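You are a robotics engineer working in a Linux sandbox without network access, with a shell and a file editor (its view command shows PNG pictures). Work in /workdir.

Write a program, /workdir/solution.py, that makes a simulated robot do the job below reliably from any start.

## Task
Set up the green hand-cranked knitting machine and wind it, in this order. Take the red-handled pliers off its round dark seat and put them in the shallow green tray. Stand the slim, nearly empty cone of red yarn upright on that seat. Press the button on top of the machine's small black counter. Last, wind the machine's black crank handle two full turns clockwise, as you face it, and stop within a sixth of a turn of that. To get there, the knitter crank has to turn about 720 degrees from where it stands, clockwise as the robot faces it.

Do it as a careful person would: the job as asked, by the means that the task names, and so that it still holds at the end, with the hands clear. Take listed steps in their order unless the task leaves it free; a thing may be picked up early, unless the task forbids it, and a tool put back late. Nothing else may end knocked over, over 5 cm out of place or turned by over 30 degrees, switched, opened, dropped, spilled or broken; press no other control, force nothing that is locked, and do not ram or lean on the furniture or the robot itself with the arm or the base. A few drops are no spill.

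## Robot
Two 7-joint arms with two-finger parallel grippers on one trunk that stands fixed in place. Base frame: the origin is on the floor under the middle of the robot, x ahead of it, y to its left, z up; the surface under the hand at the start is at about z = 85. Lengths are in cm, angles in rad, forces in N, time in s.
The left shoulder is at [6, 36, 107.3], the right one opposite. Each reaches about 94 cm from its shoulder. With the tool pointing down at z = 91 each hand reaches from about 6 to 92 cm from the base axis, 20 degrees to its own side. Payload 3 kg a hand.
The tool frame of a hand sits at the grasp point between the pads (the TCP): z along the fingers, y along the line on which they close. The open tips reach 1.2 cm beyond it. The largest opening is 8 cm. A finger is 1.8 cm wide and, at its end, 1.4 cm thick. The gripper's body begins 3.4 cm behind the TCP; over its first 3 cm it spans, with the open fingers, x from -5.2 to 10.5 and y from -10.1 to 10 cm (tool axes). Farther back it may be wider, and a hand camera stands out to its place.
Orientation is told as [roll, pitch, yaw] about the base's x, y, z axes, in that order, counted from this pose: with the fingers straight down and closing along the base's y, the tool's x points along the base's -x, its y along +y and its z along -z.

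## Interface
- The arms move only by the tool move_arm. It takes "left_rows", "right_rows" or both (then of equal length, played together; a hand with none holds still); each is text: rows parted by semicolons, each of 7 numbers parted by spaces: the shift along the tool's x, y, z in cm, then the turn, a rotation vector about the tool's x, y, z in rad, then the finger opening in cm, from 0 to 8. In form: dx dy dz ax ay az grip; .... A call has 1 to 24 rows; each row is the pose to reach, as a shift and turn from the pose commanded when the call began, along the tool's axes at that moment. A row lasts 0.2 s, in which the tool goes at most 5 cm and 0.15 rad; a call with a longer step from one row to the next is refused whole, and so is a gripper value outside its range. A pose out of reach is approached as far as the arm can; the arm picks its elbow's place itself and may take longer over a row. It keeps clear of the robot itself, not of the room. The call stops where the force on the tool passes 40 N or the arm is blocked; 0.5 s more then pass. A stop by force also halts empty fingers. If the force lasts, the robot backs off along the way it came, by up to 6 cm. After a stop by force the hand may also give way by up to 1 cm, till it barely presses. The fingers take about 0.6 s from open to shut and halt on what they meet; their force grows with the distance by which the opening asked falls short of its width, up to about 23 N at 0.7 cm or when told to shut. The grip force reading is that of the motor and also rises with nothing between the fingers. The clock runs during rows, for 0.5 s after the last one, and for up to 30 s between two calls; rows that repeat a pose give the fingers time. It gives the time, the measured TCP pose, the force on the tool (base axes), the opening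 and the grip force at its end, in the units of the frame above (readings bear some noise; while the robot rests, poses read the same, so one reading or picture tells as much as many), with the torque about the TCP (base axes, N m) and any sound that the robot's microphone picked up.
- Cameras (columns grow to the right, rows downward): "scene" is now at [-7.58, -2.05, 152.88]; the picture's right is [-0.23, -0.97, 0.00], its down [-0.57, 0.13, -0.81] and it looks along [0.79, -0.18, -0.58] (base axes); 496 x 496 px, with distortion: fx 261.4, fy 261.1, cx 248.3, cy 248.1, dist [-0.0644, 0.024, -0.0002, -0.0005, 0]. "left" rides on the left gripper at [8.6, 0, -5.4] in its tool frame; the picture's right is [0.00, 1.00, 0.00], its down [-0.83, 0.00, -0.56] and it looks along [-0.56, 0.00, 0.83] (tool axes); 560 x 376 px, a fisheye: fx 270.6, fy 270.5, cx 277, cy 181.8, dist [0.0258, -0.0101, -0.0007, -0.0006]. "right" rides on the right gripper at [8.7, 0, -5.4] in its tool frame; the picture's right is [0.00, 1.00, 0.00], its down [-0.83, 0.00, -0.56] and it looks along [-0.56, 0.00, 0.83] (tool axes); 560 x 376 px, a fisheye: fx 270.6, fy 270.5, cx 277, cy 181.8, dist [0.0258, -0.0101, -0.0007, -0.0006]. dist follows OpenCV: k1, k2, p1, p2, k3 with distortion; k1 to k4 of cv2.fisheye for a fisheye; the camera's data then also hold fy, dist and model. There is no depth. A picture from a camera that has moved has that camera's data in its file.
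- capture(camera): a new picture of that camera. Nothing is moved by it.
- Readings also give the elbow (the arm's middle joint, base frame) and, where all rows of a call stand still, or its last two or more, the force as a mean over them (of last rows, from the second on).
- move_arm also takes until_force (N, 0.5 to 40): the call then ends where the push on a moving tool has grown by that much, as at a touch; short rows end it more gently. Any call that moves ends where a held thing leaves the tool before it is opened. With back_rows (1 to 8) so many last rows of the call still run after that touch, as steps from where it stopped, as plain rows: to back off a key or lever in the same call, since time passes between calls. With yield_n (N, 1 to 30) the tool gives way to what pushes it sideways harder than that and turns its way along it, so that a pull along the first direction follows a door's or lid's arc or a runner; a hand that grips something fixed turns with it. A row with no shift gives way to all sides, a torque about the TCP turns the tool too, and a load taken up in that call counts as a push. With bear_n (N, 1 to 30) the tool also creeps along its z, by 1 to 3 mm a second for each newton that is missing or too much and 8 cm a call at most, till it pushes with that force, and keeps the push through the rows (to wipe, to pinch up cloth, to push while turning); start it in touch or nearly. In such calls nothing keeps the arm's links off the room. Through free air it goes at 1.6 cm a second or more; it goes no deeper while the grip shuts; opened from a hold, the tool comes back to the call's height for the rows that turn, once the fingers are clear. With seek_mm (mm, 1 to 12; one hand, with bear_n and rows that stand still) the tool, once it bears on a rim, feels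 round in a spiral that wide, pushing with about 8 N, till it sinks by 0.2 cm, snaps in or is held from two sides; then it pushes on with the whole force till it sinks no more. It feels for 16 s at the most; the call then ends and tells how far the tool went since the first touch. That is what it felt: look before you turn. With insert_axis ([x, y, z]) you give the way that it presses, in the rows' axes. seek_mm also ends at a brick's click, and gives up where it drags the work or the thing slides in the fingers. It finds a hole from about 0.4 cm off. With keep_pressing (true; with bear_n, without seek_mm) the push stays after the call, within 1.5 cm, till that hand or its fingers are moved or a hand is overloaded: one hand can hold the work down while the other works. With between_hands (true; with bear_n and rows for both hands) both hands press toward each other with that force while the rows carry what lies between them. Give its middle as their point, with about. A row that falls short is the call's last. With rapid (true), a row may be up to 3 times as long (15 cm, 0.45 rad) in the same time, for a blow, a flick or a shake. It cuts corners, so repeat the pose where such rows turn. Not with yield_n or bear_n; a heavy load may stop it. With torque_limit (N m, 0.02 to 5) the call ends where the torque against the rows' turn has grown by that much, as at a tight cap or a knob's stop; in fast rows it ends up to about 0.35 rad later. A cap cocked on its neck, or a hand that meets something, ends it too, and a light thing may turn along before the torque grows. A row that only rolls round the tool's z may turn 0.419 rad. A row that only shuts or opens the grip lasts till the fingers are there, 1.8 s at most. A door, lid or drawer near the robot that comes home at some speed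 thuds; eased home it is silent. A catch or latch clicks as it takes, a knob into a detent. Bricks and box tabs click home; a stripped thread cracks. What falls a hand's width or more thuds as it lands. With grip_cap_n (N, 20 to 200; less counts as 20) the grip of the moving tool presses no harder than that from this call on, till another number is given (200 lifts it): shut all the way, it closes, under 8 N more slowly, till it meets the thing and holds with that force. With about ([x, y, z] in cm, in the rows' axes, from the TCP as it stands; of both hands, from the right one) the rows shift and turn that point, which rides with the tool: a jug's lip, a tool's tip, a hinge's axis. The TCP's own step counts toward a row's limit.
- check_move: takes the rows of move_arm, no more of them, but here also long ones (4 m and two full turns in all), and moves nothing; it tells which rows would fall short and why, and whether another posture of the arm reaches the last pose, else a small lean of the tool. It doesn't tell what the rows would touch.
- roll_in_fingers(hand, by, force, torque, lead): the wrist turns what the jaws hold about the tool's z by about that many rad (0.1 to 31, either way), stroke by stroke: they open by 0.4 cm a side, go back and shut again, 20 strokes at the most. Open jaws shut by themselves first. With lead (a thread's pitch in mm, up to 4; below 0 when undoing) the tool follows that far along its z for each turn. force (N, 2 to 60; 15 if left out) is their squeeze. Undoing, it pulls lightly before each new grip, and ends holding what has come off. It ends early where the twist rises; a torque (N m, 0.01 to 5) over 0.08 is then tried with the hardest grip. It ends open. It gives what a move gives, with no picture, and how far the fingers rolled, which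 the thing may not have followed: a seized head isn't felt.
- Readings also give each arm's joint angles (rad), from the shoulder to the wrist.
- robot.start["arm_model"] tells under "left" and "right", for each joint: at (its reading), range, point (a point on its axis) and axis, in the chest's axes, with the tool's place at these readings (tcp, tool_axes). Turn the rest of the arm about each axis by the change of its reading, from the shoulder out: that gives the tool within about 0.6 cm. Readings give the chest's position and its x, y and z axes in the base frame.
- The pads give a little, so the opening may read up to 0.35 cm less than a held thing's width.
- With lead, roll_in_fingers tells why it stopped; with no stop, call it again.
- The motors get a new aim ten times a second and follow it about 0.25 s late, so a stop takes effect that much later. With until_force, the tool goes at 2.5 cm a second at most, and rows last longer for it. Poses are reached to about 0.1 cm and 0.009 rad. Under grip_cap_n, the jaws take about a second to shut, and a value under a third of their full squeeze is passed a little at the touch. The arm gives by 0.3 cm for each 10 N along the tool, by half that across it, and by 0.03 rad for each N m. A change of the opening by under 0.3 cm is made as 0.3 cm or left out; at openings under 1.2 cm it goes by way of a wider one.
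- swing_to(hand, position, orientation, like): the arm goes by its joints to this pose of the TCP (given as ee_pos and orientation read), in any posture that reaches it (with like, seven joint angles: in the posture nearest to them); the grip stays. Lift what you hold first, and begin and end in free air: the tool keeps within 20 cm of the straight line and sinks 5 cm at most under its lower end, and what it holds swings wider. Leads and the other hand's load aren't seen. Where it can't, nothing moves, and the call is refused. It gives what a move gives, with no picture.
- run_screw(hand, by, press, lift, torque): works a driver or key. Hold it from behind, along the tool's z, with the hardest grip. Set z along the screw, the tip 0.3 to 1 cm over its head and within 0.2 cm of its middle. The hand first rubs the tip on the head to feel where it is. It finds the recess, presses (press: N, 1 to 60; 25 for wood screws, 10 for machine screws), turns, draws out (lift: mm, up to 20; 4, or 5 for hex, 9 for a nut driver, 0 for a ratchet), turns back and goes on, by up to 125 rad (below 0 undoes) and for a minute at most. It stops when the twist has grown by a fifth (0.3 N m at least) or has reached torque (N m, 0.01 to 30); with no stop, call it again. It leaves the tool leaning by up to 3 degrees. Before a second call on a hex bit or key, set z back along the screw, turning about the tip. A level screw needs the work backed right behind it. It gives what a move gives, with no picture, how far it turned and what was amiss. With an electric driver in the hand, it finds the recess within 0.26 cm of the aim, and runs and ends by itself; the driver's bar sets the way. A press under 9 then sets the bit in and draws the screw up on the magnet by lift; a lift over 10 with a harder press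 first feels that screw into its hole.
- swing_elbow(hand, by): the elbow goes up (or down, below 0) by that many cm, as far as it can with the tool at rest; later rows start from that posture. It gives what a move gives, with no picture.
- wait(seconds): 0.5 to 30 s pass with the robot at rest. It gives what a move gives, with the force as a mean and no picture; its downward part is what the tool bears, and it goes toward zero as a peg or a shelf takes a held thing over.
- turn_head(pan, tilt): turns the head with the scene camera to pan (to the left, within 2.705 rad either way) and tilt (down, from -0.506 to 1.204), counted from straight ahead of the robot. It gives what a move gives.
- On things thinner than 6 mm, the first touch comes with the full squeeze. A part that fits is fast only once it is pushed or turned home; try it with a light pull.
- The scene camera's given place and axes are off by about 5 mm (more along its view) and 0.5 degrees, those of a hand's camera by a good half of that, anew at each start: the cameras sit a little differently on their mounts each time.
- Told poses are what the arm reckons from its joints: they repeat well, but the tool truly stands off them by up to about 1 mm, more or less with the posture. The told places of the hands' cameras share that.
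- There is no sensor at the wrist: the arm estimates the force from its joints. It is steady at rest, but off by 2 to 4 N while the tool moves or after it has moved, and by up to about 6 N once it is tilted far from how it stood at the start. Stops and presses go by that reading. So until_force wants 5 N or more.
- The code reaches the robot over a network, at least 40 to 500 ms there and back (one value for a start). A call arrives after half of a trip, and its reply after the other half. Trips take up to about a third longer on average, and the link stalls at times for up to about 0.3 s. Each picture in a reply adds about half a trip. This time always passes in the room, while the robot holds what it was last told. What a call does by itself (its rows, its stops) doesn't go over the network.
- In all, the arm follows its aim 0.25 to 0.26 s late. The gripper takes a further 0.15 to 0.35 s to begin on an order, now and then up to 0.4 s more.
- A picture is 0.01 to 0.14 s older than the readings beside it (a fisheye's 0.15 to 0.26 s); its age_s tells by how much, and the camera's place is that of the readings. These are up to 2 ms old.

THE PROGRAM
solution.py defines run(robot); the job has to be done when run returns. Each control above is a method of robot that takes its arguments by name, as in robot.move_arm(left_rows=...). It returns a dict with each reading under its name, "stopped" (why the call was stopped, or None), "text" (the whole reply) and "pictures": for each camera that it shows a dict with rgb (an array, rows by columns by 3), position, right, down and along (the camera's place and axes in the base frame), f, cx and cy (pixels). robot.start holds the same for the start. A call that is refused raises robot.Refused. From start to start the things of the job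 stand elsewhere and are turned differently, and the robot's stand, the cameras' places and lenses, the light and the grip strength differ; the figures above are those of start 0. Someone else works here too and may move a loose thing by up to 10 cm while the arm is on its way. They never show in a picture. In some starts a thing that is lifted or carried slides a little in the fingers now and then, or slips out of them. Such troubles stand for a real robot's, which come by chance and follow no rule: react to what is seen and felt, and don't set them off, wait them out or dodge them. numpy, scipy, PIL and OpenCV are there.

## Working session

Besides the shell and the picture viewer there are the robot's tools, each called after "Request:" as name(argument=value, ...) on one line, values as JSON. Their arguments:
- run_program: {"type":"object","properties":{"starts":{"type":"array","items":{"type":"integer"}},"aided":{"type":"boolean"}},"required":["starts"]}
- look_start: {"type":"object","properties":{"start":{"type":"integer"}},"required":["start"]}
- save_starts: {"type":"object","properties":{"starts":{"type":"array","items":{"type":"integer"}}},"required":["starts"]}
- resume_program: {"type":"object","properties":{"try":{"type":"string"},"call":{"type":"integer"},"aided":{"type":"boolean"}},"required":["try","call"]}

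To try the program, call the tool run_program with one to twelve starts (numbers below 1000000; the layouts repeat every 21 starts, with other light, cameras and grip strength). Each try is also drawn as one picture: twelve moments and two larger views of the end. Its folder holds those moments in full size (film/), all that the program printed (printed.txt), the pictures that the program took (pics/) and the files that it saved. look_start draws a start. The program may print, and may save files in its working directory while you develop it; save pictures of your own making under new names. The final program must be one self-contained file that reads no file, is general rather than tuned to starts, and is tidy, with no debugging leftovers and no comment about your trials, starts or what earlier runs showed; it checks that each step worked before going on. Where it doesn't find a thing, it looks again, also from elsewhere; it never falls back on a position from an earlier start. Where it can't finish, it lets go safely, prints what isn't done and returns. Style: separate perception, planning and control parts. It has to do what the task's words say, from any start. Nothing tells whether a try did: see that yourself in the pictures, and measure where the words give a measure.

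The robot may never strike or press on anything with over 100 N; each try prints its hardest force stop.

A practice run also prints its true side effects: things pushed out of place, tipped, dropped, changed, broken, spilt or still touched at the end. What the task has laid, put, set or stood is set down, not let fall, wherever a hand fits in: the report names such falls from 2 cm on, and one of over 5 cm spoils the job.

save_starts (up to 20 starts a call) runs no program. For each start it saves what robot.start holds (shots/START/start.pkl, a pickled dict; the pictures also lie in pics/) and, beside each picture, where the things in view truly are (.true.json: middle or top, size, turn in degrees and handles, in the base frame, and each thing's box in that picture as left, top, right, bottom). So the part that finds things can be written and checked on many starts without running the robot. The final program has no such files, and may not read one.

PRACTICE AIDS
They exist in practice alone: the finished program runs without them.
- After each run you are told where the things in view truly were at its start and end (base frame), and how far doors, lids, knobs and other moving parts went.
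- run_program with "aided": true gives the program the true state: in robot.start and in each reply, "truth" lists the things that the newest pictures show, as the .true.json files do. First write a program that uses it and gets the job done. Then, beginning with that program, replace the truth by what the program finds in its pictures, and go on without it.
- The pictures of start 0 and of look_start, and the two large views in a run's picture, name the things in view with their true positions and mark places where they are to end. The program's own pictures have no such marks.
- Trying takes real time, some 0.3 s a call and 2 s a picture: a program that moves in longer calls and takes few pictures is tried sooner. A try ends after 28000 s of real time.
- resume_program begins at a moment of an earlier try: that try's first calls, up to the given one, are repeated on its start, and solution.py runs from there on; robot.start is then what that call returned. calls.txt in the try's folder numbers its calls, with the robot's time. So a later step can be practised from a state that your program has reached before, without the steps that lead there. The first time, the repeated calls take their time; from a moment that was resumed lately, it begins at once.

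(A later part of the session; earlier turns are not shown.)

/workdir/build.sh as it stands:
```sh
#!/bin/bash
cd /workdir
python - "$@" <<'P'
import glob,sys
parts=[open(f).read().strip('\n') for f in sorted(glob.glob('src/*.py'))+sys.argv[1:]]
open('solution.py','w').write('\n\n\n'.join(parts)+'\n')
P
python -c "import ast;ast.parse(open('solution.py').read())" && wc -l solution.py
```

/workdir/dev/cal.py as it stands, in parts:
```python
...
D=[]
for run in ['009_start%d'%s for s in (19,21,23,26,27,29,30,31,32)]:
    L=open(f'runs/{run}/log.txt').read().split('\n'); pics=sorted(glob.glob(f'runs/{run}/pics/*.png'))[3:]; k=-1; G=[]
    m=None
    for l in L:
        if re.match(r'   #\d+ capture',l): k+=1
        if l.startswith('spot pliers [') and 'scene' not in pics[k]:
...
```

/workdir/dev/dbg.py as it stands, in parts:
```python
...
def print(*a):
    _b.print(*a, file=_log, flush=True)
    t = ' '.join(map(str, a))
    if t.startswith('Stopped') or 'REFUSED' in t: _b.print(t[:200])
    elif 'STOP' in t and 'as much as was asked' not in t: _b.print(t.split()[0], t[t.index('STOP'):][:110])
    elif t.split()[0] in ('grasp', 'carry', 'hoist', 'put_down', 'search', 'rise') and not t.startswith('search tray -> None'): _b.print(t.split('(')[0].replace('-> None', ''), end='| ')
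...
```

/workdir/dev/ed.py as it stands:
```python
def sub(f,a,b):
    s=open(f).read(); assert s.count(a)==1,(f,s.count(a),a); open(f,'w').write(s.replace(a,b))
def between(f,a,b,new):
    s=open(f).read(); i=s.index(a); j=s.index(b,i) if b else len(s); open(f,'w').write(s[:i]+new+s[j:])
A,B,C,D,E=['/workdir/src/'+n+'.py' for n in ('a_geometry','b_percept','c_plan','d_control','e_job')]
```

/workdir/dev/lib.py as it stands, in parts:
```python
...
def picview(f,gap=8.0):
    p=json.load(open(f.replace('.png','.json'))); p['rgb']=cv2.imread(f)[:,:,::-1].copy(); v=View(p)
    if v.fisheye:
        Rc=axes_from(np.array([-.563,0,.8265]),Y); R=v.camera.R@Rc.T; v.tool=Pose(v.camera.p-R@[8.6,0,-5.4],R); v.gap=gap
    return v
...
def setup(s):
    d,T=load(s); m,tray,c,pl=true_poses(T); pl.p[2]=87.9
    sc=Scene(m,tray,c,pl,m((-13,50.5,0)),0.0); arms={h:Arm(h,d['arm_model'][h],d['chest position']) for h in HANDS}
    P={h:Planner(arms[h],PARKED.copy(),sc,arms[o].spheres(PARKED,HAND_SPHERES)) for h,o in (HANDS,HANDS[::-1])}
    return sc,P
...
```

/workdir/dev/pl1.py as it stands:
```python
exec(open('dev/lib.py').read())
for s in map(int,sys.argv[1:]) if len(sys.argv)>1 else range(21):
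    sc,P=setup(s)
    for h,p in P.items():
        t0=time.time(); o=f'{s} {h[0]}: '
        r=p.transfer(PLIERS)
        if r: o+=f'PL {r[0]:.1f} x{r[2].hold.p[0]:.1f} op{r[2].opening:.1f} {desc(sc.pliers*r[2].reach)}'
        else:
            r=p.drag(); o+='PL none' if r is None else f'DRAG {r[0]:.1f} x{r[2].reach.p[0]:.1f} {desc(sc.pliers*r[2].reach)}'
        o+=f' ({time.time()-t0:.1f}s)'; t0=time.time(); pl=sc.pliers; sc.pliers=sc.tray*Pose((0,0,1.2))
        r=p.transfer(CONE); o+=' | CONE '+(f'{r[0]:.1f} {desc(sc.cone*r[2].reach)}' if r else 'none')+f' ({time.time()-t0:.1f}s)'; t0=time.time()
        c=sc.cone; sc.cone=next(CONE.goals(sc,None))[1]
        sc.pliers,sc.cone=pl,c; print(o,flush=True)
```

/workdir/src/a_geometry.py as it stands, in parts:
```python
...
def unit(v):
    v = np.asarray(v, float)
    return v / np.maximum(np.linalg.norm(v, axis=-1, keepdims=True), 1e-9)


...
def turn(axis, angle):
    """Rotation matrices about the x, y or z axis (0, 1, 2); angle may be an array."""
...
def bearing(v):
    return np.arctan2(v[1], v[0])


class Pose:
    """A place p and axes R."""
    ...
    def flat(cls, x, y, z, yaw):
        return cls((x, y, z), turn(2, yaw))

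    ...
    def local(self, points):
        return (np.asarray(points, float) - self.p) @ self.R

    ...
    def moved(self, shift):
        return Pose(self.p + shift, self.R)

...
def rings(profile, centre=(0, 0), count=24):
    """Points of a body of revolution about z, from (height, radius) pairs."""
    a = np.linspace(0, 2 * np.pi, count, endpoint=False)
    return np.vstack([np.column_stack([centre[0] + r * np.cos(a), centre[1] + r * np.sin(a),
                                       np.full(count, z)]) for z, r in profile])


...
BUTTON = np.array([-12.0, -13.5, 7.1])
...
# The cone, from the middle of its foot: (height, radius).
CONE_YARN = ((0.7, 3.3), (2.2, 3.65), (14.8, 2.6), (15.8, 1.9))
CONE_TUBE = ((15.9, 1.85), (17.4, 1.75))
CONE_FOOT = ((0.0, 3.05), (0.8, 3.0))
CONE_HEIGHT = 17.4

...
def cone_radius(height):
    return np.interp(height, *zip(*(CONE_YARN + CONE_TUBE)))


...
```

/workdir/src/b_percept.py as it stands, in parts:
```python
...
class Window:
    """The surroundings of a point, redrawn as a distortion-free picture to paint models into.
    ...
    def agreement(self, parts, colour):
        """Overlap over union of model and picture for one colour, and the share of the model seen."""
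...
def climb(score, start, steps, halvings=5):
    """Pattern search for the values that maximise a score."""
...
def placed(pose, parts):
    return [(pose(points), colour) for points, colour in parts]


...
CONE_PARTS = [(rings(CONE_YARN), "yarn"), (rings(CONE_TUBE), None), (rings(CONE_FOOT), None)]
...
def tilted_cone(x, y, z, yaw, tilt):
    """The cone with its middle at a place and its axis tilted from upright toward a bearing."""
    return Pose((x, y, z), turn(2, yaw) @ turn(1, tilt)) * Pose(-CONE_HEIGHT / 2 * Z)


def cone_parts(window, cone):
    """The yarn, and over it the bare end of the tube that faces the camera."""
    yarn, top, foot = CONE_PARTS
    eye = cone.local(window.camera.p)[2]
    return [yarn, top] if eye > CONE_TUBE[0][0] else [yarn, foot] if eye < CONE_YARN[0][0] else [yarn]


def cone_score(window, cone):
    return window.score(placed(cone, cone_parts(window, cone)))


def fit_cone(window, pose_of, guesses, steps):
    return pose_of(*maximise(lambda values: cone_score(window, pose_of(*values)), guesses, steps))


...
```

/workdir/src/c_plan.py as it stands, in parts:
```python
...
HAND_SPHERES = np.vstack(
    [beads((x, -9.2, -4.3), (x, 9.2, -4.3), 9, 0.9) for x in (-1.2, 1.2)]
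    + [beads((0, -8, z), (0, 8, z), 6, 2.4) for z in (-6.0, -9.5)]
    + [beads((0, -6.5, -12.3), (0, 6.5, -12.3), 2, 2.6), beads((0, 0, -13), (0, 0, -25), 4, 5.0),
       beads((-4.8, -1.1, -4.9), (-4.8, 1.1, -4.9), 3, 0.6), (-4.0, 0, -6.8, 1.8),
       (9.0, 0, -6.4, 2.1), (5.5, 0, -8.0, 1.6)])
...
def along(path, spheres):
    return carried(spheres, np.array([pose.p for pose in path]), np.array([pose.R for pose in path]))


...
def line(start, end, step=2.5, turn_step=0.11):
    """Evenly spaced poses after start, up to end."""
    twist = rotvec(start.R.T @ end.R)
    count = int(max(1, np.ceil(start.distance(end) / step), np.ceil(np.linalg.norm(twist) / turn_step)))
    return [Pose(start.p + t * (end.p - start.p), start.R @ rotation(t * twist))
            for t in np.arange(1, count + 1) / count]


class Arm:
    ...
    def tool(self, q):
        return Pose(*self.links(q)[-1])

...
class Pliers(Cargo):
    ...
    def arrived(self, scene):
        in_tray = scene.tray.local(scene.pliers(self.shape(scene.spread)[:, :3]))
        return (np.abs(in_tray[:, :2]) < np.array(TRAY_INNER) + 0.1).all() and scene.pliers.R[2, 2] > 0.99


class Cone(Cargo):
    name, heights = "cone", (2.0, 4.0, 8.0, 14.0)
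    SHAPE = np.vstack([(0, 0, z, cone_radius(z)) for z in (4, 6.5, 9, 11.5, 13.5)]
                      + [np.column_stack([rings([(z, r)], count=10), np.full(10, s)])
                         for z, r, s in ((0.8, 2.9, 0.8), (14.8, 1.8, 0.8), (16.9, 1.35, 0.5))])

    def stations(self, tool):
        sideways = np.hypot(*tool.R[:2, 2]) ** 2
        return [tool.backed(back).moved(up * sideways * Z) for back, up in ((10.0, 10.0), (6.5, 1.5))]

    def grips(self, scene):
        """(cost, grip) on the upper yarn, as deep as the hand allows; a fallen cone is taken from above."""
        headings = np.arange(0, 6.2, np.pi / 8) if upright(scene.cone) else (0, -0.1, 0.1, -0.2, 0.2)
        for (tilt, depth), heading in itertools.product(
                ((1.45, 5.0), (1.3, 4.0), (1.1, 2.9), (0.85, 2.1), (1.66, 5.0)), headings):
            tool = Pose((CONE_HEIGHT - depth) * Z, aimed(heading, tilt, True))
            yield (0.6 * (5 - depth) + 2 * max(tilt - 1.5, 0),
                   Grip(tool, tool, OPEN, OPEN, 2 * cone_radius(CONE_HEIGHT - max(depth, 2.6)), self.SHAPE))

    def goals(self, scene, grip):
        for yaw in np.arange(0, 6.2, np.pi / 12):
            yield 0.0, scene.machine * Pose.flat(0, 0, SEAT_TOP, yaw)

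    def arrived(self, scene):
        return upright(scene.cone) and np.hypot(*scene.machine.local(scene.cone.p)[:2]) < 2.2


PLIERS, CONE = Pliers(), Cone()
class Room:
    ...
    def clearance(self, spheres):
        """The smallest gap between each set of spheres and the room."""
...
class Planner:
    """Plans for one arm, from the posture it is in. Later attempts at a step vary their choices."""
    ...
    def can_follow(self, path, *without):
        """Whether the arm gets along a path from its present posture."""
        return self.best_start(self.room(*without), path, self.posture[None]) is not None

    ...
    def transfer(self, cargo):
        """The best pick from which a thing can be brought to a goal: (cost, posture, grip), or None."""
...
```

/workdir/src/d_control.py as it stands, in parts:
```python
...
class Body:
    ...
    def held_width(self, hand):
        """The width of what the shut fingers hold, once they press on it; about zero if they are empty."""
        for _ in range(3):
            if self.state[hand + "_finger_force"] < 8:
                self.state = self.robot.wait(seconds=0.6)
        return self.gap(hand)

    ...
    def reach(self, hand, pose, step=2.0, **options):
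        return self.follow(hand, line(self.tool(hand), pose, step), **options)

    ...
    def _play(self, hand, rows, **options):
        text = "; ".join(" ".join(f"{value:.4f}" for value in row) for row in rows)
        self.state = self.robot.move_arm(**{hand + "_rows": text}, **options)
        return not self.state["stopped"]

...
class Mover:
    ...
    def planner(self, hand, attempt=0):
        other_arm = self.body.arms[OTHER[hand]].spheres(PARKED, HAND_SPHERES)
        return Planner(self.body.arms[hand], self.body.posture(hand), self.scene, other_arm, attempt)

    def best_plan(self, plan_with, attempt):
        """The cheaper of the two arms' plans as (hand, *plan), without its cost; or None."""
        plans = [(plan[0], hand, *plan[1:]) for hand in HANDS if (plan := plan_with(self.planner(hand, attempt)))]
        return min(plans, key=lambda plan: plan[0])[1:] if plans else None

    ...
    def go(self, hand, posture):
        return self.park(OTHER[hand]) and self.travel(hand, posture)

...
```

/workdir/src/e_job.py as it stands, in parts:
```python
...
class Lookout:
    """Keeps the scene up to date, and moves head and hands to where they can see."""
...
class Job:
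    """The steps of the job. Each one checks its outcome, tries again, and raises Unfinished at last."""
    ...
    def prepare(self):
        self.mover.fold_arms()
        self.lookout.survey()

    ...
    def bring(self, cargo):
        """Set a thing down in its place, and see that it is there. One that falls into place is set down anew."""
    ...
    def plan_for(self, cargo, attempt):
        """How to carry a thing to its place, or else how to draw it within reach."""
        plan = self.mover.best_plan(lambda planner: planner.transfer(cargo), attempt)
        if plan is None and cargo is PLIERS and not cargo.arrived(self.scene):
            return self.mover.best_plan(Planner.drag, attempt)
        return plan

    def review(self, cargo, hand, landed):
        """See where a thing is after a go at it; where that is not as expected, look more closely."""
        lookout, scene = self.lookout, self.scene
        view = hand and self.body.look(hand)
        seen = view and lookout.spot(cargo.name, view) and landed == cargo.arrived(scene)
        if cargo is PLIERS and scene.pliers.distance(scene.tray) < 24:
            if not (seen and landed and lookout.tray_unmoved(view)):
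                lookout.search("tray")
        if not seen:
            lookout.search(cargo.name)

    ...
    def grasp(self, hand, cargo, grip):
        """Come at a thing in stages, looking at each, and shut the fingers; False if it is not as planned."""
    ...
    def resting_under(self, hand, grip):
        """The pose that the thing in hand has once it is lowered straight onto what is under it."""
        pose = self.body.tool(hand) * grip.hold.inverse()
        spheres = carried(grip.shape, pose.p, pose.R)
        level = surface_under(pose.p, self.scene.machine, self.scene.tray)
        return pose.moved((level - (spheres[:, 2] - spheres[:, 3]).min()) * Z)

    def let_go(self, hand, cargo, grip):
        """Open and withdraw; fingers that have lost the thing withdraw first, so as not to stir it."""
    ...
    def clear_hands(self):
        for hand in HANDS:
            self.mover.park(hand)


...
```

View /tmp/a.png

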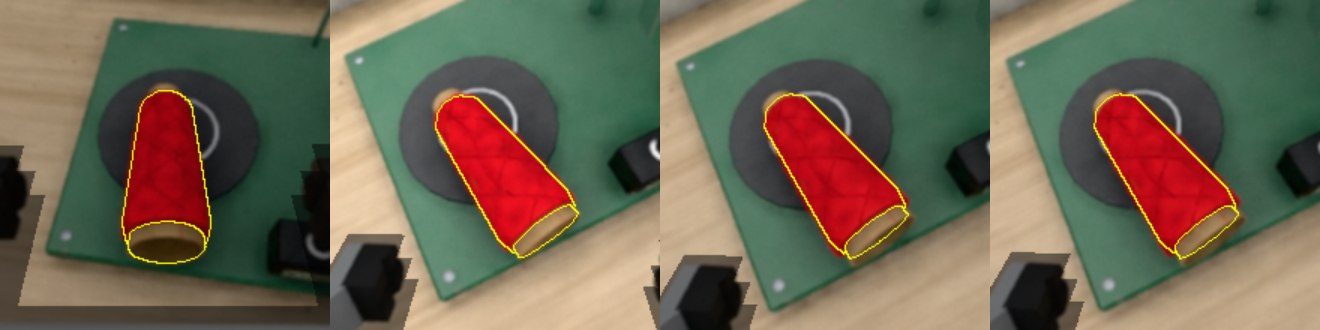

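```bash
cd /workdir && sed -i 's/Scene(m,tray,c,pl,m((-13,50.5,0)),0.0)/Scene(m,tray,c,pl,0.0,m((-13,50.5,0)),0.0)/' dev/lib.py && cat > dev/cal2.py <<'E'
exec(open('dev/lib.py').read())
import re
D=[]
for run in ['009_start%d'%s for s in (16,18,19,21,23,26,27,29,30)]:
    L=open(f'runs/{run}/log.txt').read().split('\n'); pics=sorted(glob.glob(f'runs/{run}/pics/*.png'))[3:]; k=-1; tr=None
    for l in L:
        if re.match(r'   #\d+ capture',l): k+=1
        if 'true nearly' in l:
            tr=eval(l[l.index('['):l.index(']')+1]); tilt=float(l.split()[-1])
        if l.startswith('spot cone [') and 'scene' not in pics[k] and (tilt<2 or k<18):
            pose=Pose(np.array(tr)-8.7*Z) if tilt<2 else tilted_cone(*tr,np.radians(8.6),np.radians(95))
            D.append((Window(picview(pics[k]),pose(8*Z),13,size=260),pose,tilt))
print(len(D),sum(d[2]>2 for d in D))
def setshape(q):
    CONE_PARTS[:]=[(rings([q[0:2],q[2:4],q[4:6],q[6:8]]),'yarn'),(rings([q[8:10],(17.4,1.75)]),None),(rings([(0,3.05),q[10:12]]),None)]
q=np.array([.7,3.3,2.2,3.65,14.8,2.6,15.8,1.9,15.9,1.85,.8,3.0]); setshape(q)
base=[cone_score(w,p) for w,p,_ in D]
def sc(q):
    setshape(q); return sum(cone_score(w,p)/b*(3 if t>2 else 1) for (w,p,t),b in zip(D,base))
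q,t=climb(sc,q,np.full(12,.3),4); print(q,t); setshape(q)
m=Pose.flat(86.26,-.23,85,-.01)
for w,p,t in D:
    if t>2: c=fit_cone(w,tilted_cone,[(*p(8.7*Z),.15,1.66)],(1,1,.5,.1,.05)); print('lying',c(8.7*Z)-p(8.7*Z),np.degrees(np.arccos(c.R[2,2])))
    else: c=fit_cone(w,lambda x,y:Pose((x,y,p.p[2])),[p.p[:2]],(.5,.5)); print((c.p-p.p)[:2],round(w.agreement(placed(c,cone_parts(w,c)),'yarn')[0],2),end=' ')
E
python dev/cal2.py; python dev/pl1.py
```

```text
33 6
[ 0.93  3.15  2.42  3.88 15.36  2.6  16.06  2.2  16.31  1.74  1.33  3.41] 48.02998
[ 0.22 -0.17] 0.95 [ 0.2  -0.14] 0.94 [ 0.19 -0.06] 0.94 [ 0.27 -0.03] 0.96 [ 0.34 -0.05] 0.97 lying [ 0.   -0.03  0.62] 94.93194468073828
lying [ 0.   -0.25  0.12] 95.5586172691626
lying [-0.   -0.25  0.06] 95.11099399171665
lying [ 0.   -0.25 -0.03] 94.39479674780313
lying [-0.   -0.25  0.12] 95.46909261367342
lying [ 0.   -0.22  0.  ] 94.5738460587815
[-0.14 -0.05] 0.95 [-0.14 -0.06] 0.95 [-0.05 -0.19] 0.95 [0.42 0.22] 0.95 [-0.38  0.19] 0.93 [-0.31  0.25] 0.93 [-0.36 -0.25] 0.95 [ 0.09 -0.28] 0.96 [ 0.09 -0.25] 0.93 [ 0.28 -0.19] 0.93 [0.03 0.  ] 0.96 [-0.05  0.  ] 0.97 [0.03 0.02] 0.95 [0.05 0.22] 0.96 [0.09 0.27] 0.97 [-0.12  0.28] 0.96 [0.   0.22] 0.94 [-0.06  0.19] 0.92 [-0.06  0.25] 0.95 [0.23 0.44] 0.96 [0.12 0.38] 0.95 [-0.06  0.38] 0.95 0 l: PL 4.1 x-0.1 op8.0 tilt 30 hd 19 side 0 (0.7s) | CONE 2.8 tilt 83 hd -90 side 0 (0.6s)
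0 r: PL 4.7 x-0.1 op8.0 tilt 30 hd 19 side 0 (0.9s) | CONE 2.3 tilt 83 hd -67 side 0 (1.9s)
1 l: DRAG 2.8 x6.2 tilt 35 hd 11 side 3 (1.9s) | CONE 2.3 tilt 83 hd -113 side 0 (0.7s)
1 r: PL none (2.8s) | CONE none (0.9s)
2 l: PL 2.4 x0.3 op8.0 tilt 6 hd -63 side -0 (0.6s) | CONE 1.7 tilt 83 hd -90 side 0 (0.6s)
2 r: PL none (2.1s) | CONE none (0.9s)
3 l: DRAG 5.9 x6.3 tilt 47 hd -44 side -3 (1.9s) | CONE 2.5 tilt 83 hd -113 side 0 (0.5s)
3 r: PL none (2.1s) | CONE none (0.8s)
4 l: PL 9.9 x5.3 op5.6 tilt 25 hd -87 side -8 (1.3s) | CONE 2.9 tilt 83 hd -90 side 0 (0.5s)
4 r: PL 2.9 x0.2 op8.0 tilt 0 hd 0 side 0 (0.8s) | CONE 2.1 tilt 83 hd -113 side 0 (4.0s)
5 l: DRAG 4.7 x5.6 tilt 35 hd -83 side 0 (1.8s) | CONE 2.1 tilt 83 hd -113 side 0 (0.5s)
5 r: PL 5.9 x0.3 op8.0 tilt 13 hd 35 side -4 (1.2s) | CONE 2.3 tilt 83 hd -45 side 0 (0.5s)
6 l: PL 3.6 x0.3 op8.0 tilt 12 hd -75 side -0 (0.8s) | CONE 1.9 tilt 83 hd -90 side 0 (0.5s)
6 r: PL 5.7 x0.2 op8.0 tilt 8 hd 15 side 8 (1.2s) | CONE 2.5 tilt 83 hd -45 side 0 (0.6s)
7 l: DRAG 6.1 x-7.0 tilt 51 hd -71 side -6 (2.1s) | CONE 4.8 tilt 83 hd -90 side 0 (0.5s)
7 r: PL 3.4 x0.2 op8.0 tilt 0 hd 0 side 0 (0.9s) | CONE 2.0 tilt 83 hd -45 side 0 (0.5s)
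8 l: PL 14.6 x-6.8 op2.6 tilt 30 hd -79 side 0 (1.6s) | CONE 5.3 tilt 83 hd -113 side 0 (0.5s)
8 r: PL 2.8 x0.2 op8.0 tilt 0 hd 0 side 0 (0.8s) | CONE 1.8 tilt 83 hd -45 side 0 (0.5s)
9 l: PL 4.4 x0.2 op8.0 tilt 4 hd -19 side 4 (0.6s) | CONE 1.8 tilt 83 hd -135 side 0 (0.6s)
9 r: PL 15.0 x-3.3 op2.7 tilt 20 hd 48 side -8 (2.5s) | CONE 8.1 tilt 74 hd 112 side 0 (2.4s)
10 l: PL 3.8 x0.3 op8.0 tilt 13 hd -72 side 4 (0.8s) | CONE 1.9 tilt 83 hd -113 side 0 (0.5s)
10 r: PL 18.2 x-3.5 op2.7 tilt 8 hd -0 side -8 (3.8s) | CONE 2.3 tilt 83 hd -23 side 0 (0.5s)
11 l: PL 3.8 x0.2 op8.0 tilt 8 hd -0 side 8 (0.7s) | CONE 1.7 tilt 83 hd -90 side 0 (0.5s)
11 r: PL none (2.1s) | CONE none (0.7s)
12 l: PL 4.1 x0.3 op8.0 tilt 12 hd -15 side -0 (0.8s) | CONE 2.0 tilt 83 hd -113 side 0 (0.5s)
12 r: PL 4.7 x0.3 op8.0 tilt 12 hd -15 side -0 (1.1s) | CONE 2.6 tilt 83 hd -67 side 0 (0.4s)
13 l: PL 2.9 x0.1 op8.0 tilt 12 hd -88 side 0 (0.6s) | CONE 1.9 tilt 83 hd -113 side 0 (0.5s)
13 r: PL none (2.4s) | CONE 2.3 tilt 83 hd -23 side 0 (0.5s)
14 l: PL 4.4 x0.2 op8.0 tilt 8 hd -27 side 8 (0.6s) | CONE 2.0 tilt 83 hd -113 side 0 (0.5s)
14 r: PL 5.6 x0.1 op8.0 tilt 14 hd 30 side -8 (1.1s) | CONE 2.6 tilt 83 hd -67 side 0 (0.4s)
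15 l: PL 3.3 x0.3 op8.0 tilt 13 hd -72 side 4 (0.8s) | CONE 2.2 tilt 83 hd -90 side 0 (0.5s)
15 r: PL 13.9 x-3.5 op2.7 tilt 8 hd -0 side 8 (2.6s) | CONE 2.2 tilt 83 hd -45 side 0 (0.6s)
16 l: DRAG 3.8 x6.3 tilt 35 hd -63 side 0 (1.5s) | CONE 2.3 tilt 83 hd -113 side 0 (0.5s)
16 r: PL 13.4 x-3.6 op2.7 tilt 10 hd 37 side 8 (1.5s) | CONE 2.4 tilt 83 hd -45 side 0 (0.6s)
17 l: PL 3.3 x0.3 op8.0 tilt 6 hd -14 side -0 (0.7s) | CONE 1.8 tilt 83 hd -113 side 0 (0.6s)
17 r: PL 6.5 x0.5 op8.0 tilt 30 hd -14 side 0 (1.7s) | CONE 2.3 tilt 83 hd -45 side 0 (0.8s)
18 l: DRAG 6.0 x-7.0 tilt 51 hd -75 side -6 (2.1s) | CONE 2.1 tilt 83 hd -113 side 0 (0.6s)
18 r: PL none (2.8s) | CONE 2.5 tilt 83 hd 0 side 0 (0.6s)
19 l: PL 7.7 x0.5 op8.0 tilt 31 hd -5 side 8 (1.1s) | CONE 2.8 tilt 83 hd -90 side 0 (0.5s)
19 r: PL 3.3 x0.3 op8.0 tilt 12 hd 9 side -0 (1.2s) | CONE 2.0 tilt 83 hd -90 side 0 (1.7s)
20 l: PL 12.8 x-3.7 op2.7 tilt 20 hd -76 side 8 (1.9s) | CONE 2.4 tilt 83 hd -90 side 0 (0.8s)
20 r: DRAG 5.0 x5.7 tilt 42 hd -38 side -6 (3.6s) | CONE 2.8 tilt 83 hd -67 side 0 (0.6s)
```

```bash
cd /workdir && python - <<'E'
exec(open('dev/ed.py').read())
between(A,"CONE_YARN = ","CONE_HEIGHT","CONE_YARN = ((0.95, 3.15), (2.4, 3.85), (15.3, 2.58), (16.05, 2.2))\nCONE_TUBE = ((16.3, 1.75), (17.4, 1.75))\nCONE_FOOT = ((0.0, 3.05), (1.3, 3.35))\n")
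sub(C,"(0, 0, z, cone_radius(z)) for z in","(0, 0, z, cone_radius(z) - 0.1) for z in")
between(E,"        plan = self.mover.best_plan(lambda planner: planner.transfer(cargo), attempt)\n        if plan is None and cargo","    def review",'''        plan = self.mover.best_plan(lambda planner: planner.transfer(cargo), attempt)
        if cargo is PLIERS and not cargo.arrived(self.scene):
            if plan is None or (attempt == 0 and np.hypot(*plan[2].hold.p[:2]) > 1.5):
                return self.mover.best_plan(Planner.drag, attempt) or plan
        return plan

''')
sub(E,'"""How to carry a thing to its place, or else how to draw it within reach."""','"""How to carry a thing to its place; pliers too far off for a good grip are first drawn nearer."""')
E
python dev/pl1.py 0 3 7 19 | cut -c1-120
cat > dev/dbg.py <<'E'


# ---- development only ----
import time as _time
np.set_printoptions(precision=2, suppress=True, linewidth=200)
import builtins as _b
_log = open('log.txt', 'w'); _TRUE = {}
def print(*a):
    _b.print(*a, file=_log, flush=True)
    t = ' '.join(map(str, a))
    if t.startswith('Stopped') or t.startswith('@'): _b.print(t[:160], end=' | ')
    elif 'REFUSED' in t: _b.print('REFUSED', end=' | ')
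    elif 'STOP' in t and 'as much as was asked' not in t: _b.print(t.split()[0], 'LOST' if 'left the tool' in t else t[t.index('STOP'):][:90], end=' | ')
    elif t.split()[0] in ('hoist', 'rise') or (t.split()[0] in ('grasp', 'carry') and 'False' in t): _b.print(t.split('(')[0].replace('-> None', ''), end='| ')
class _Spy:
    def __init__(s, r): s.r, s.start, s.Refused, s.n, s.hand, s.last = r, r.start, r.Refused, 0, 'left', _TRUE
    def __getattr__(s, name):
        f = getattr(s.r, name)
        def call(**kw):
            try: t = f(**kw)
            except s.Refused as e:
                print('   REFUSED', name, str(e)[:200], kw.get('position'), kw.get('like')); raise
            s.n += 1
            h = kw.get('hand') or ('left' if 'left_rows' in kw else 'right' if 'right_rows' in kw else s.hand); s.hand = h
            if name == 'capture':
                print(f'   #{s.n} capture', kw['camera'])
                for x in t.get('truth', []):
                    if x['name'] in ('pliers', 'nearly empty cone', 'passed sample tray') and 'centre' in x and s.last.get(x['name']) != (v := (x['centre'], x.get('yaw'), x.get('tilt'))):
                        s.last[x['name']] = v; print('      true', x['name'], *v)
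            else:
                rows = kw.get(h + '_rows', '')
                print(f"   #{s.n} {name} {h[0]} n={rows.count(';') + 1} t={t['time']} p={t[h + '_ee_pos']} o={t[h + '_orientation']} F={t[h + '_wrist_force']} gap={t[h + '_finger_gap']}/{t[h + '_finger_force']}"
                      + (f" q={np.array(t[h + '_joint angles'])} d={np.abs(np.array(t[h + '_joint angles']) - kw['like']).max():.2f}" if name == 'swing_to' else '')
                      + (f" STOP {t['stopped']}" if t['stopped'] else '')
                      + ''.join(f' {k}={v}' for k, v in t.items() if 'sound' in k or 'heard' in k))
            return t
        return call
_run = run
def run(robot): _run(_Spy(robot))
def _wrap(cls, name, show=lambda s, r: r):
    f = getattr(cls, name)
    def g(*a, **k):
        t = _time.process_time(); r = f(*a, **k)
        print(f'{name}', *[x if isinstance(x, (str, int, float)) else getattr(x, 'name', '') for x in a[1:]], '->', show(a[0], r), f'({_time.process_time() - t:.1f}s)')
        return r
    setattr(cls, name, g)
def _ps(p): return None if p is None else f'{p.p} rpy {np.degrees(Rotation.from_matrix(p.R).as_euler("xyz")).round()}'
def _cs(c): return f'mid {c(8.7 * Z)} tilt {np.degrees(np.arccos(min(c.R[2, 2], 1))):.0f} to {np.degrees(bearing(c.R[:, 2])):.0f}'
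def _gs(x): return f'grip {x.hold.p} op {x.opening:.1f} w {x.width:.1f}' if isinstance(x, Grip) else (x.droop, x.swivel) if isinstance(x, Fork) else type(x).__name__
_spot = Lookout.spot
def _sp(s, name, *a):
    b = getattr(s.scene, name); r = _spot(s, name, *a); p = getattr(s.scene, name)
    print('spot', name, r, None if p is b else _cs(p) if name == 'cone' else _ps(p), f'spread {s.scene.spread:.2f}' if name == 'pliers' else ''); return r
Lookout.spot = _sp
_wrap(Lookout, 'refine_machine', lambda s, r: (r, _ps(s.scene.machine)))
_wrap(Lookout, 'crank', lambda s, r: (r, round(float(np.degrees(s.scene.crank)))))
_wrap(Lookout, 'search')
_wrap(Mover, 'best_plan', lambda s, r: r and (r[0], r[1], [_gs(x) for x in r[2:]]))
for _n in ('grasp', 'hoist', 'let_go', 'press_button', 'wind', 'check', 'land_pliers', 'convey_cone'): _wrap(Job, _n)
_wrap(Job, 'carry', lambda s, r: r[0])
_wrap(Mover, 'rise')
_fb = find_button
def find_button(v, m):
    r = _fb(v, m); print('button', r, m(BUTTON)); return r
_fh = find_held_cone
def find_held_cone(v, g):
    r = _fh(v, g); print('held cone', r and _cs(r), 'assumed', _cs(g)); return r
_wrap(Lookout, 'tray_unmoved')
E
cat > dev/drop_pliers.py <<'E'


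# ---- development only: recovery drill for dropped pliers ----
def run(robot):
    job = Job(_Spy(robot)); body, scene = job.body, job.scene
    rng = np.random.default_rng(int(abs(robot.start['pictures']['scene']['f']) * 1000) + int(robot.start['pictures']['scene']['rgb'].sum()))
    count = [0]; h = job.handle
    def handle(cargo, hand, posture, grip, slide=None):
        count[0] += 1; count.append(('drag' if slide else '') + f'{grip.hold.p[0]:.0f}/{grip.opening:.0f}'); return h(cargo, hand, posture, grip, slide)
    job.handle = handle
    job.prepare(); job.bring(PLIERS)
    for k in range(4):
        plan = job.plan_for(PLIERS, 1)
        if plan is None: print('@no re-pick'); break
        hand, posture, grip = plan
        job.mover.go(hand, posture)
        if not job.grasp(hand, PLIERS, grip): job.let_go(hand, PLIERS, grip); job.review(PLIERS, hand, False); continue
        top = body.tool(hand).moved(6.7 * Z); body.reach(hand, top)
        room = job.mover.planner(hand).room('pliers')
        for _ in range(200):
            way = turn(2, rng.uniform(-1.2, 1.2)) @ unit((scene.machine.p - top.p) * (1, 1, 0))
            end = Pose(top.p + rng.uniform(5, 17) * way, turn(2, rng.uniform(-0.9, 0.9)) @ top.R)
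            path = line(top, end) + [end.moved(-2 * way * i) for i in (1, 2)]
            if room.clearance(along(path, np.vstack([grip.load, HAND_SPHERES]))).min() > 2 and job.mover.planner(hand).can_follow(path, 'pliers'): break
        else: print('@no drop site'); end = top
        body.reach(hand, end.moved(2 * way)); o = body.tool(hand)
        body._play(hand, [(*o.local(o.p - way * d), 0, 0, 0, g) for d, g in ((1.5, 6.5), (3, 6.5), (4.5, 6.5), (6, 6.5), (6, 0), (6, 0), (6, 0))])
        body.held_width(hand); scene.pliers = job.resting_under(hand, grip); job.let_go(hand, PLIERS, grip)
        count[:] = [0]; t0 = body.state['time']
        try:
            job.review(PLIERS, hand, False); tr = _TRUE['pliers']
            print(f'@drop {k} n{body.robot.n} at {scene.tray.local(tr[0]).round(0)} tilt {tr[2]} spr {scene.spread:.2f}')
            job.plan_for = lambda c, a: Job.plan_for(job, c, a + 1)
            job.bring(PLIERS)
            print(f'@ok {" ".join(count[1:])} {scene.tray.local(_TRUE["pliers"][0]).round(1)} t{_TRUE["pliers"][2]}')
        except Unfinished as e:
            print(f'@FAIL {" ".join(count[1:])} {e}'); break
    job.clear_hands()
E
./build.sh dev/dbg.py dev/drop_pliers.py
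```

```text
0 l: PL 4.1 x-0.1 op8.0 tilt 30 hd 19 side 0 (1.0s) | CONE 2.8 tilt 83 hd -90 side 0 (0.7s)
0 r: PL 4.7 x-0.1 op8.0 tilt 30 hd 19 side 0 (1.0s) | CONE 2.3 tilt 83 hd -67 side 0 (2.1s)
3 l: DRAG 5.9 x6.3 tilt 47 hd -44 side -3 (2.1s) | CONE 2.5 tilt 83 hd -113 side 0 (0.6s)
3 r: PL none (2.3s) | CONE none (0.9s)
7 l: DRAG 6.1 x-7.0 tilt 51 hd -71 side -6 (2.2s) | CONE 4.8 tilt 83 hd -90 side 0 (0.6s)
7 r: PL 3.4 x0.2 op8.0 tilt 0 hd 0 side 0 (1.1s) | CONE 2.0 tilt 83 hd -45 side 0 (0.6s)
19 l: PL 7.7 x0.5 op8.0 tilt 31 hd -5 side 8 (1.0s) | CONE 2.8 tilt 83 hd -90 side 0 (0.4s)
19 r: PL 3.3 x0.3 op8.0 tilt 12 hd 9 side -0 (1.1s) | CONE 2.0 tilt 83 hd -90 side 0 (1.8s)
1968 solution.py
```

Request:
run_program(starts=[2,5,9,11,14,17], aided=true)

```text
start 2: the program ran to its end; ended at 296 s after 185 calls; force stops 0; side effects: none; picture: runs/010_start2/film.png
truly, at the start (base frame, cm): pliers middle [84.8, 24.3, 87.9], turned 117.0 degrees; passed sample tray top [49.2, 65.3, 85.4], turned -10.0 degrees; nearly empty cone middle [60.4, 23.7, 93.7], turned -39.0 degrees; knitter supply seat top [86.0, 25.0, 87.1], turned -90.0 degrees; knitter zero button middle [74.0, 11.5, 91.6], slid to -0.0 (shut 0.0, open 0.4); knitter crank middle [67.8, -2.0, 99.0], turned to 0.0 degrees (shut 0.0, open 360.0); wax ring middle [44.0, 22.8, 85.8], turned 90.0 degrees; passed sample tray middle [49.2, 65.3, 86.7], turned -10.0 degrees; knitter cam ring middle [87.0, -2.1, 110.3], turned to 0.0 degrees (shut 0.0, open 360.0)
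truly, at the end (base frame, cm): pliers middle [50.4, 66.6, 86.2], turned 173.0 degrees; passed sample tray top [50.7, 65.9, 85.4], turned -13.0 degrees; nearly empty cone middle [60.4, 23.7, 93.7], turned -39.0 degrees; knitter supply seat top [86.0, 25.0, 87.1], turned -90.0 degrees; knitter zero button middle [74.0, 11.5, 91.6], slid to -0.0 (shut 0.0, open 0.4); knitter crank middle [67.8, -2.0, 99.0], turned to 0.0 degrees (shut 0.0, open 360.0)
truly, parts that move: knitter zero button slides from 0 (shut) to 4 (open) mm: -0 at the start, -0 to -0 on the way, -0 at the end; knitter crank turns from 0 (shut) to 360 (open) degrees: 0 at the start, 0 to 0 on the way, 0 at the end; knitter cam ring turns from 0 (shut) to 360 (open) degrees: 0 at the start, 0 to 0 on the way, 0 at the end; guides drawer slides from 0 (shut) to 360 (open) mm: 0 at the start, 0 to 0 on the way, 0 at the end; hand winder crank turns from 0 (shut) to 360 (open) degrees: 0 at the start, 0 to 0 on the way, 0 at the end; hand winder platter turns from 0 (shut) to 360 (open) degrees: 0 at the start, 0 to 0 on the way, 0 at the end
@drop 0 n51 at [ -2. -16.   1.] tilt 1 spr 0.01 | @ok 0/8 [-0.9 -0.3  1.2] t1 | @drop 1 n86 at [  7. -16.   1.] tilt 1 spr 0.00 | @ok 0/8 [-0.9 -0.1  1.2] t1 | @drop 2 n121 at [  8. -10.   1.] tilt 1 spr 0.01 | rise left 8.469999999999999  | @ok -4/8 [0.8 0.1 1.2] t1 | @drop 3 n164 at [  4. -11.   3.] tilt 15 spr 0.02 | @ok 5/6 [0.5 1.3 1.2] t1 |

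start 5: the program ran to its end; ended at 787 s after 376 calls; force stops 0; side effects: pliers tipped; passed tray was pushed out of place; pliers was dropped, not set down; pliers was let fall 5 cm into its place; picture: runs/010_start5/film.png
truly, at the start (base frame, cm): pliers middle [81.7, -5.3, 87.9], turned -127.0 degrees; passed sample tray top [43.6, 32.7, 85.4], turned 122.0 degrees; nearly empty cone middle [60.4, -5.2, 93.7], turned 12.0 degrees; knitter supply seat top [81.0, -5.0, 87.1], turned -90.0 degrees; knitter zero button middle [69.0, -18.5, 91.6], slid to -0.0 (shut 0.0, open 0.4); knitter crank middle [62.8, -32.0, 99.0], turned to 0.0 degrees (shut 0.0, open 360.0); knitter cam ring middle [82.0, -32.1, 110.3], turned to 0.0 degrees (shut 0.0, open 360.0); passed sample tray middle [43.6, 32.7, 86.7], turned 122.0 degrees; wax ring middle [39.0, -5.1, 85.8], turned 90.0 degrees; hand winder platter middle [68.0, 45.5, 98.7], turned to 0.0 degrees (shut 0.0, open 360.0); hand winder crank middle [56.7, 45.5, 90.2], turned to 0.0 degrees (shut 0.0, open 360.0)
truly, at the end (base frame, cm): pliers middle [40.9, 28.0, 85.8], turned -36.0 degrees; passed sample tray top [45.6, 38.3, 85.4], turned 133.0 degrees; nearly empty cone middle [60.4, -5.2, 93.7], turned 12.0 degrees; knitter supply seat top [81.0, -5.0, 87.1], turned -90.0 degrees; knitter zero button middle [69.0, -18.5, 91.6], slid to -0.0 (shut 0.0, open 0.4); knitter crank middle [62.8, -32.0, 99.0], turned to 0.0 degrees (shut 0.0, open 360.0); hand winder crank middle [56.7, 45.5, 90.2], turned to 0.0 degrees (shut 0.0, open 360.0); passed sample tray middle [45.6, 38.3, 86.7], turned 133.0 degrees
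truly, parts that move: knitter zero button slides from 0 (shut) to 4 (open) mm: -0 at the start, -0 to -0 on the way, -0 at the end; knitter crank turns from 0 (shut) to 360 (open) degrees: 0 at the start, 0 to 0 on the way, 0 at the end; knitter cam ring turns from 0 (shut) to 360 (open) degrees: 0 at the start, 0 to 0 on the way, 0 at the end; hand winder platter turns from 0 (shut) to 360 (open) degrees: 0 at the start, 0 to 0 on the way, 0 at the end; hand winder crank turns from 0 (shut) to 360 (open) degrees: 0 at the start, 0 to 0 on the way, 0 at the end; guides drawer slides from 0 (shut) to 360 (open) mm: 0 at the start, 0 to 0 on the way, 0 at the end
#72 LOST | @drop 0 n81 at [-0. -0.  1.] tilt 1 spr 0.00 | #90 LOST | carry left pliers  -> False | #107 LOST | carry left pliers  -> False | @ok 0/6 0/6 -3/3 [-0.6  0.2  1.2] t1 | @drop 1 n151 at [-13.  13.   1.] tilt 1 spr 0.01 | @ok 0/8 [0.2 1.2 1.2] t1 | @drop 2 n186 at [-10.  13.   2.] tilt 28 spr 0.17 | grasp left pliers  -> False | grasp left pliers  -> False | @ok 0/8 -4/3 0/8 0/8 0/8 0/8 [-0.4 -0.1  1.2] t179 | @drop 3 n343 at [-4. 10.  1.] tilt 179 spr 0.01 | @FAIL  the pliers could not be put in place |

start 9: the program ran to its end; ended at 289 s after 153 calls; force stops 0; side effects: pliers tipped; pliers was let fall 5 cm into its place; picture: runs/010_start9/film.png
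truly, at the start (base frame, cm): pliers middle [78.1, 5.1, 87.9], turned -109.0 degrees; passed sample tray top [35.9, 31.2, 85.4], turned 49.0 degrees; nearly empty cone middle [38.1, 4.9, 93.7], turned 20.0 degrees; knitter supply seat top [76.0, 5.0, 87.1], turned -90.0 degrees; knitter zero button middle [64.0, -8.5, 91.6], slid to -0.0 (shut 0.0, open 0.4); knitter crank middle [57.8, -22.0, 99.0], turned to 0.0 degrees (shut 0.0, open 360.0); knitter cam ring middle [77.0, -22.2, 110.3], turned to 0.0 degrees (shut 0.0, open 360.0); wax ring middle [46.3, -12.0, 85.8], turned 90.0 degrees; passed sample tray middle [35.9, 31.2, 86.7], turned 49.0 degrees; hand winder platter middle [63.0, 55.5, 98.7], turned to 0.0 degrees (shut 0.0, open 360.0); hand winder crank middle [51.7, 55.5, 90.2], turned to 0.0 degrees (shut 0.0, open 360.0)
truly, at the end (base frame, cm): pliers middle [40.6, 33.3, 88.0], turned 169.0 degrees; passed sample tray top [35.9, 31.2, 85.4], turned 49.0 degrees; nearly empty cone middle [38.1, 4.9, 93.7], turned 20.0 degrees; knitter supply seat top [76.0, 5.0, 87.1], turned -90.0 degrees; knitter zero button middle [64.0, -8.5, 91.6], slid to -0.0 (shut 0.0, open 0.4); knitter crank middle [57.8, -22.0, 99.0], turned to 0.0 degrees (shut 0.0, open 360.0); hand winder platter middle [63.0, 55.5, 98.7], turned to 0.0 degrees (shut 0.0, open 360.0); hand winder crank middle [51.7, 55.5, 90.2], turned to 0.0 degrees (shut 0.0, open 360.0)
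truly, parts that move: knitter zero button slides from 0 (shut) to 4 (open) mm: -0 at the start, -0 to -0 on the way, -0 at the end; knitter crank turns from 0 (shut) to 360 (open) degrees: 0 at the start, 0 to 0 on the way, 0 at the end; knitter cam ring turns from 0 (shut) to 360 (open) degrees: 0 at the start, 0 to 0 on the way, 0 at the end; hand winder platter turns from 0 (shut) to 360 (open) degrees: 0 at the start, 0 to 0 on the way, 0 at the end; hand winder crank turns from 0 (shut) to 360 (open) degrees: 0 at the start, 0 to 0 on the way, 0 at the end; guides drawer slides from 0 (shut) to 360 (open) mm: 0 at the start, 0 to 0 on the way, 0 at the end
@drop 0 n63 at [-10. -15.   1.] tilt 179 spr 0.00 | #72 LOST | carry left pliers  -> False | @ok -0/8 0/8 [-1.1  0.3  1.2] t179 | @drop 1 n120 at [ 4. -2.  3.] tilt 165 spr 0.03 | @FAIL  the pliers could not be put in place |

start 11: the program ran to its end; ended at 318 s after 209 calls; force stops 0; side effects: passed tray tipped; pliers tipped; passed tray on the floor; passed tray was pushed out of place; pliers was dropped, not set down; pliers was let fall 15 cm into its place; picture: runs/010_start11/film.png
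truly, at the start (base frame, cm): pliers middle [86.8, 25.1, 87.9], turned 90.0 degrees; passed sample tray top [43.5, 45.3, 85.4], turned 1.0 degrees; nearly empty cone middle [60.4, 31.7, 93.7], turned 175.0 degrees; knitter supply seat top [86.0, 25.0, 87.1], turned -90.0 degrees; knitter zero button middle [74.0, 11.5, 91.6], slid to -0.0 (shut 0.0, open 0.4); knitter crank middle [67.8, -2.0, 99.0], turned to 0.0 degrees (shut 0.0, open 360.0); knitter cam ring middle [87.0, -2.2, 110.3], turned to 0.0 degrees (shut 0.0, open 360.0); passed sample tray middle [43.5, 45.3, 86.7], turned 1.0 degrees; wax ring middle [40.5, 8.0, 85.8], turned 90.0 degrees
truly, at the end (base frame, cm): pliers middle [39.3, 40.0, 85.8], turned -124.0 degrees; passed sample tray top [19.8, 38.3, 3.1], turned 153.0 degrees; nearly empty cone middle [60.4, 31.7, 93.7], turned 175.0 degrees; knitter supply seat top [86.0, 25.0, 87.1], turned -90.0 degrees; knitter zero button middle [74.0, 11.5, 91.6], slid to -0.0 (shut 0.0, open 0.4); knitter crank middle [67.8, -2.0, 99.0], turned to 0.0 degrees (shut 0.0, open 360.0)
truly, parts that move: knitter zero button slides from 0 (shut) to 4 (open) mm: -0 at the start, -0 to -0 on the way, -0 at the end; knitter crank turns from 0 (shut) to 360 (open) degrees: 0 at the start, 0 to 0 on the way, 0 at the end; knitter cam ring turns from 0 (shut) to 360 (open) degrees: 0 at the start, 0 to 0 on the way, 0 at the end; hand winder platter turns from 0 (shut) to 360 (open) degrees: 0 at the start, 0 to 0 on the way, 0 at the end; hand winder crank turns from 0 (shut) to 360 (open) degrees: 0 at the start, 0 to 0 on the way, 0 at the end; guides drawer slides from 0 (shut) to 360 (open) mm: 0 at the start, 0 to 0 on the way, 0 at the end
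@drop 0 n58 at [16.  3.  1.] tilt 1 spr 0.00 | grasp left pliers  -> False | grasp left pliers  -> False | grasp left pliers  -> False | rise left 4.150000000000006  | rise left 8.019999999999996  | rise left 8.260000000000005  | rise left 7.969999999999999  | rise left 8.180000000000007  | rise left 7.989999999999995  | rise left 8.260000000000005  | #152 LOST | rise left 8.090000000000003  | carry left pliers  -> False | @FAIL 6/6 6/6 6/6 6/6 the tray cannot be found |

start 14: the program ran to its end; ended at 410 s after 216 calls; force stops 0; side effects: none; picture: runs/010_start14/film.png
truly, at the start (base frame, cm): pliers middle [81.2, 1.2, 87.9], turned 63.0 degrees; passed sample tray top [43.6, 23.5, 85.4], turned -9.0 degrees; nearly empty cone middle [56.3, -8.6, 93.7], turned 10.0 degrees; knitter supply seat top [81.0, 0.0, 87.1], turned -90.0 degrees; knitter zero button middle [69.0, -13.5, 91.6], slid to -0.0 (shut 0.0, open 0.4); knitter crank middle [62.8, -27.0, 99.0], turned to 0.0 degrees (shut 0.0, open 360.0); wax ring middle [39.0, -22.4, 85.8], turned 90.0 degrees; knitter cam ring middle [82.0, -27.1, 110.3], turned to 0.0 degrees (shut 0.0, open 360.0); hand winder platter middle [68.0, 50.5, 98.7], turned to 0.0 degrees (shut 0.0, open 360.0); passed sample tray middle [43.6, 23.5, 86.7], turned -9.0 degrees; hand winder crank middle [56.7, 50.5, 90.2], turned to 0.0 degrees (shut 0.0, open 360.0)
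truly, at the end (base frame, cm): pliers middle [41.3, 24.5, 87.5], turned 172.0 degrees; passed sample tray top [42.5, 23.5, 85.4], turned -8.0 degrees; nearly empty cone middle [56.3, -8.6, 93.7], turned 10.0 degrees; knitter supply seat top [81.0, 0.0, 87.1], turned -90.0 degrees; knitter zero button middle [69.0, -13.5, 91.6], slid to -0.0 (shut 0.0, open 0.4); knitter crank middle [62.8, -27.0, 99.0], turned to 0.0 degrees (shut 0.0, open 360.0); hand winder crank middle [56.7, 50.5, 90.2], turned to 0.0 degrees (shut 0.0, open 360.0); hand winder platter middle [68.0, 50.5, 98.7], turned to 0.0 degrees (shut 0.0, open 360.0)
truly, parts that move: knitter zero button slides from 0 (shut) to 4 (open) mm: -0 at the start, -0 to -0 on the way, -0 at the end; knitter crank turns from 0 (shut) to 360 (open) degrees: 0 at the start, 0 to 0 on the way, 0 at the end; knitter cam ring turns from 0 (shut) to 360 (open) degrees: 0 at the start, 0 to 0 on the way, 0 at the end; hand winder platter turns from 0 (shut) to 360 (open) degrees: 0 at the start, 0 to 0 on the way, 0 at the end; hand winder crank turns from 0 (shut) to 360 (open) degrees: 0 at the start, 0 to 0 on the way, 0 at the end; guides drawer slides from 0 (shut) to 360 (open) mm: 0 at the start, 0 to 0 on the way, 0 at the end
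#24 LOST | @drop 0 n70 at [12.  5.  4.] tilt 22 spr 0.05 | @ok -2/8 [-1.1  0.8  1.2] t1 | @drop 1 n109 at [14.  7.  3.] tilt 16 spr 0.01 | #117 LOST | carry left pliers  -> False | @ok 0/8 0/8 [-0.9 -0.2  1.2] t1 | #152 LOST | @drop 2 n161 at [-1. -1.  1.] tilt 1 spr 0.00 | @ok 0/6 [-0.8 -0.2  1.2] t1 | @drop 3 n197 at [9. 1. 4.] tilt 1 spr 0.02 | @ok 5/6 [-1.4  0.7  2.5] t10 |

start 17: the program ran to its end; ended at 322 s after 201 calls; force stops 0; side effects: pliers tipped; picture: runs/010_start17/film.png
truly, at the start (base frame, cm): pliers middle [77.6, 4.3, 87.9], turned 166.0 degrees; passed sample tray top [41.5, 39.1, 85.4], turned -109.0 degrees; nearly empty cone middle [43.6, -14.1, 93.7], turned 81.0 degrees; knitter supply seat top [76.0, 5.0, 87.1], turned -90.0 degrees; knitter zero button middle [64.0, -8.5, 91.6], slid to -0.0 (shut 0.0, open 0.4); knitter crank middle [57.8, -22.0, 99.0], turned to 0.0 degrees (shut 0.0, open 360.0); knitter cam ring middle [77.0, -22.2, 110.3], turned to 0.0 degrees (shut 0.0, open 360.0); hand winder platter middle [63.0, 55.5, 98.7], turned to 0.0 degrees (shut 0.0, open 360.0)
truly, at the end (base frame, cm): pliers middle [43.7, 41.9, 86.2], turned 48.0 degrees; passed sample tray top [43.4, 41.3, 85.4], turned -107.0 degrees; nearly empty cone middle [43.6, -14.1, 93.7], turned 81.0 degrees; knitter supply seat top [76.0, 5.0, 87.1], turned -90.0 degrees; knitter zero button middle [64.0, -8.5, 91.6], slid to -0.0 (shut 0.0, open 0.4); knitter crank middle [57.8, -22.0, 99.0], turned to 0.0 degrees (shut 0.0, open 360.0); hand winder platter middle [63.0, 55.5, 98.7], turned to 0.0 degrees (shut 0.0, open 360.0); hand winder crank middle [51.7, 55.5, 90.2], turned to 0.0 degrees (shut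 0.0, open 360.0); passed sample tray middle [43.4, 41.3, 86.7], turned -107.0 degrees
truly, parts that move: knitter zero button slides from 0 (shut) to 4 (open) mm: -0 at the start, -0 to -0 on the way, -0 at the end; knitter crank turns from 0 (shut) to 360 (open) degrees: 0 at the start, 0 to 0 on the way, 0 at the end; knitter cam ring turns from 0 (shut) to 360 (open) degrees: 0 at the start, 0 to 0 on the way, 0 at the end; hand winder platter turns from 0 (shut) to 360 (open) degrees: 0 at the start, 0 to 0 on the way, 0 at the end; hand winder crank turns from 0 (shut) to 360 (open) degrees: 0 at the start, 0 to 0 on the way, 0 at the end; guides drawer slides from 0 (shut) to 360 (open) mm: 0 at the start, 0 to 0 on the way, 0 at the end
@drop 0 n54 at [ -8. -14.   1.] tilt 1 spr 0.14 | @ok 0/8 [-1.  -0.4  1.2] t1 | @drop 1 n91 at [ -5. -11.   2.] tilt 15 spr 0.00 | @ok -4/7 [-1.1 -0.7  1.2] t1 | @drop 2 n130 at [-10.  -5.   4.] tilt 1 spr 0.01 | @ok 0/8 [-0.3 -0.6  1.2] t1 | @drop 3 n165 at [-13.  -8.   3.] tilt 29 spr 0.01 | #172 LOST | @ok 0/8 0/8 [0.6 0.  1.2] t179 |
```

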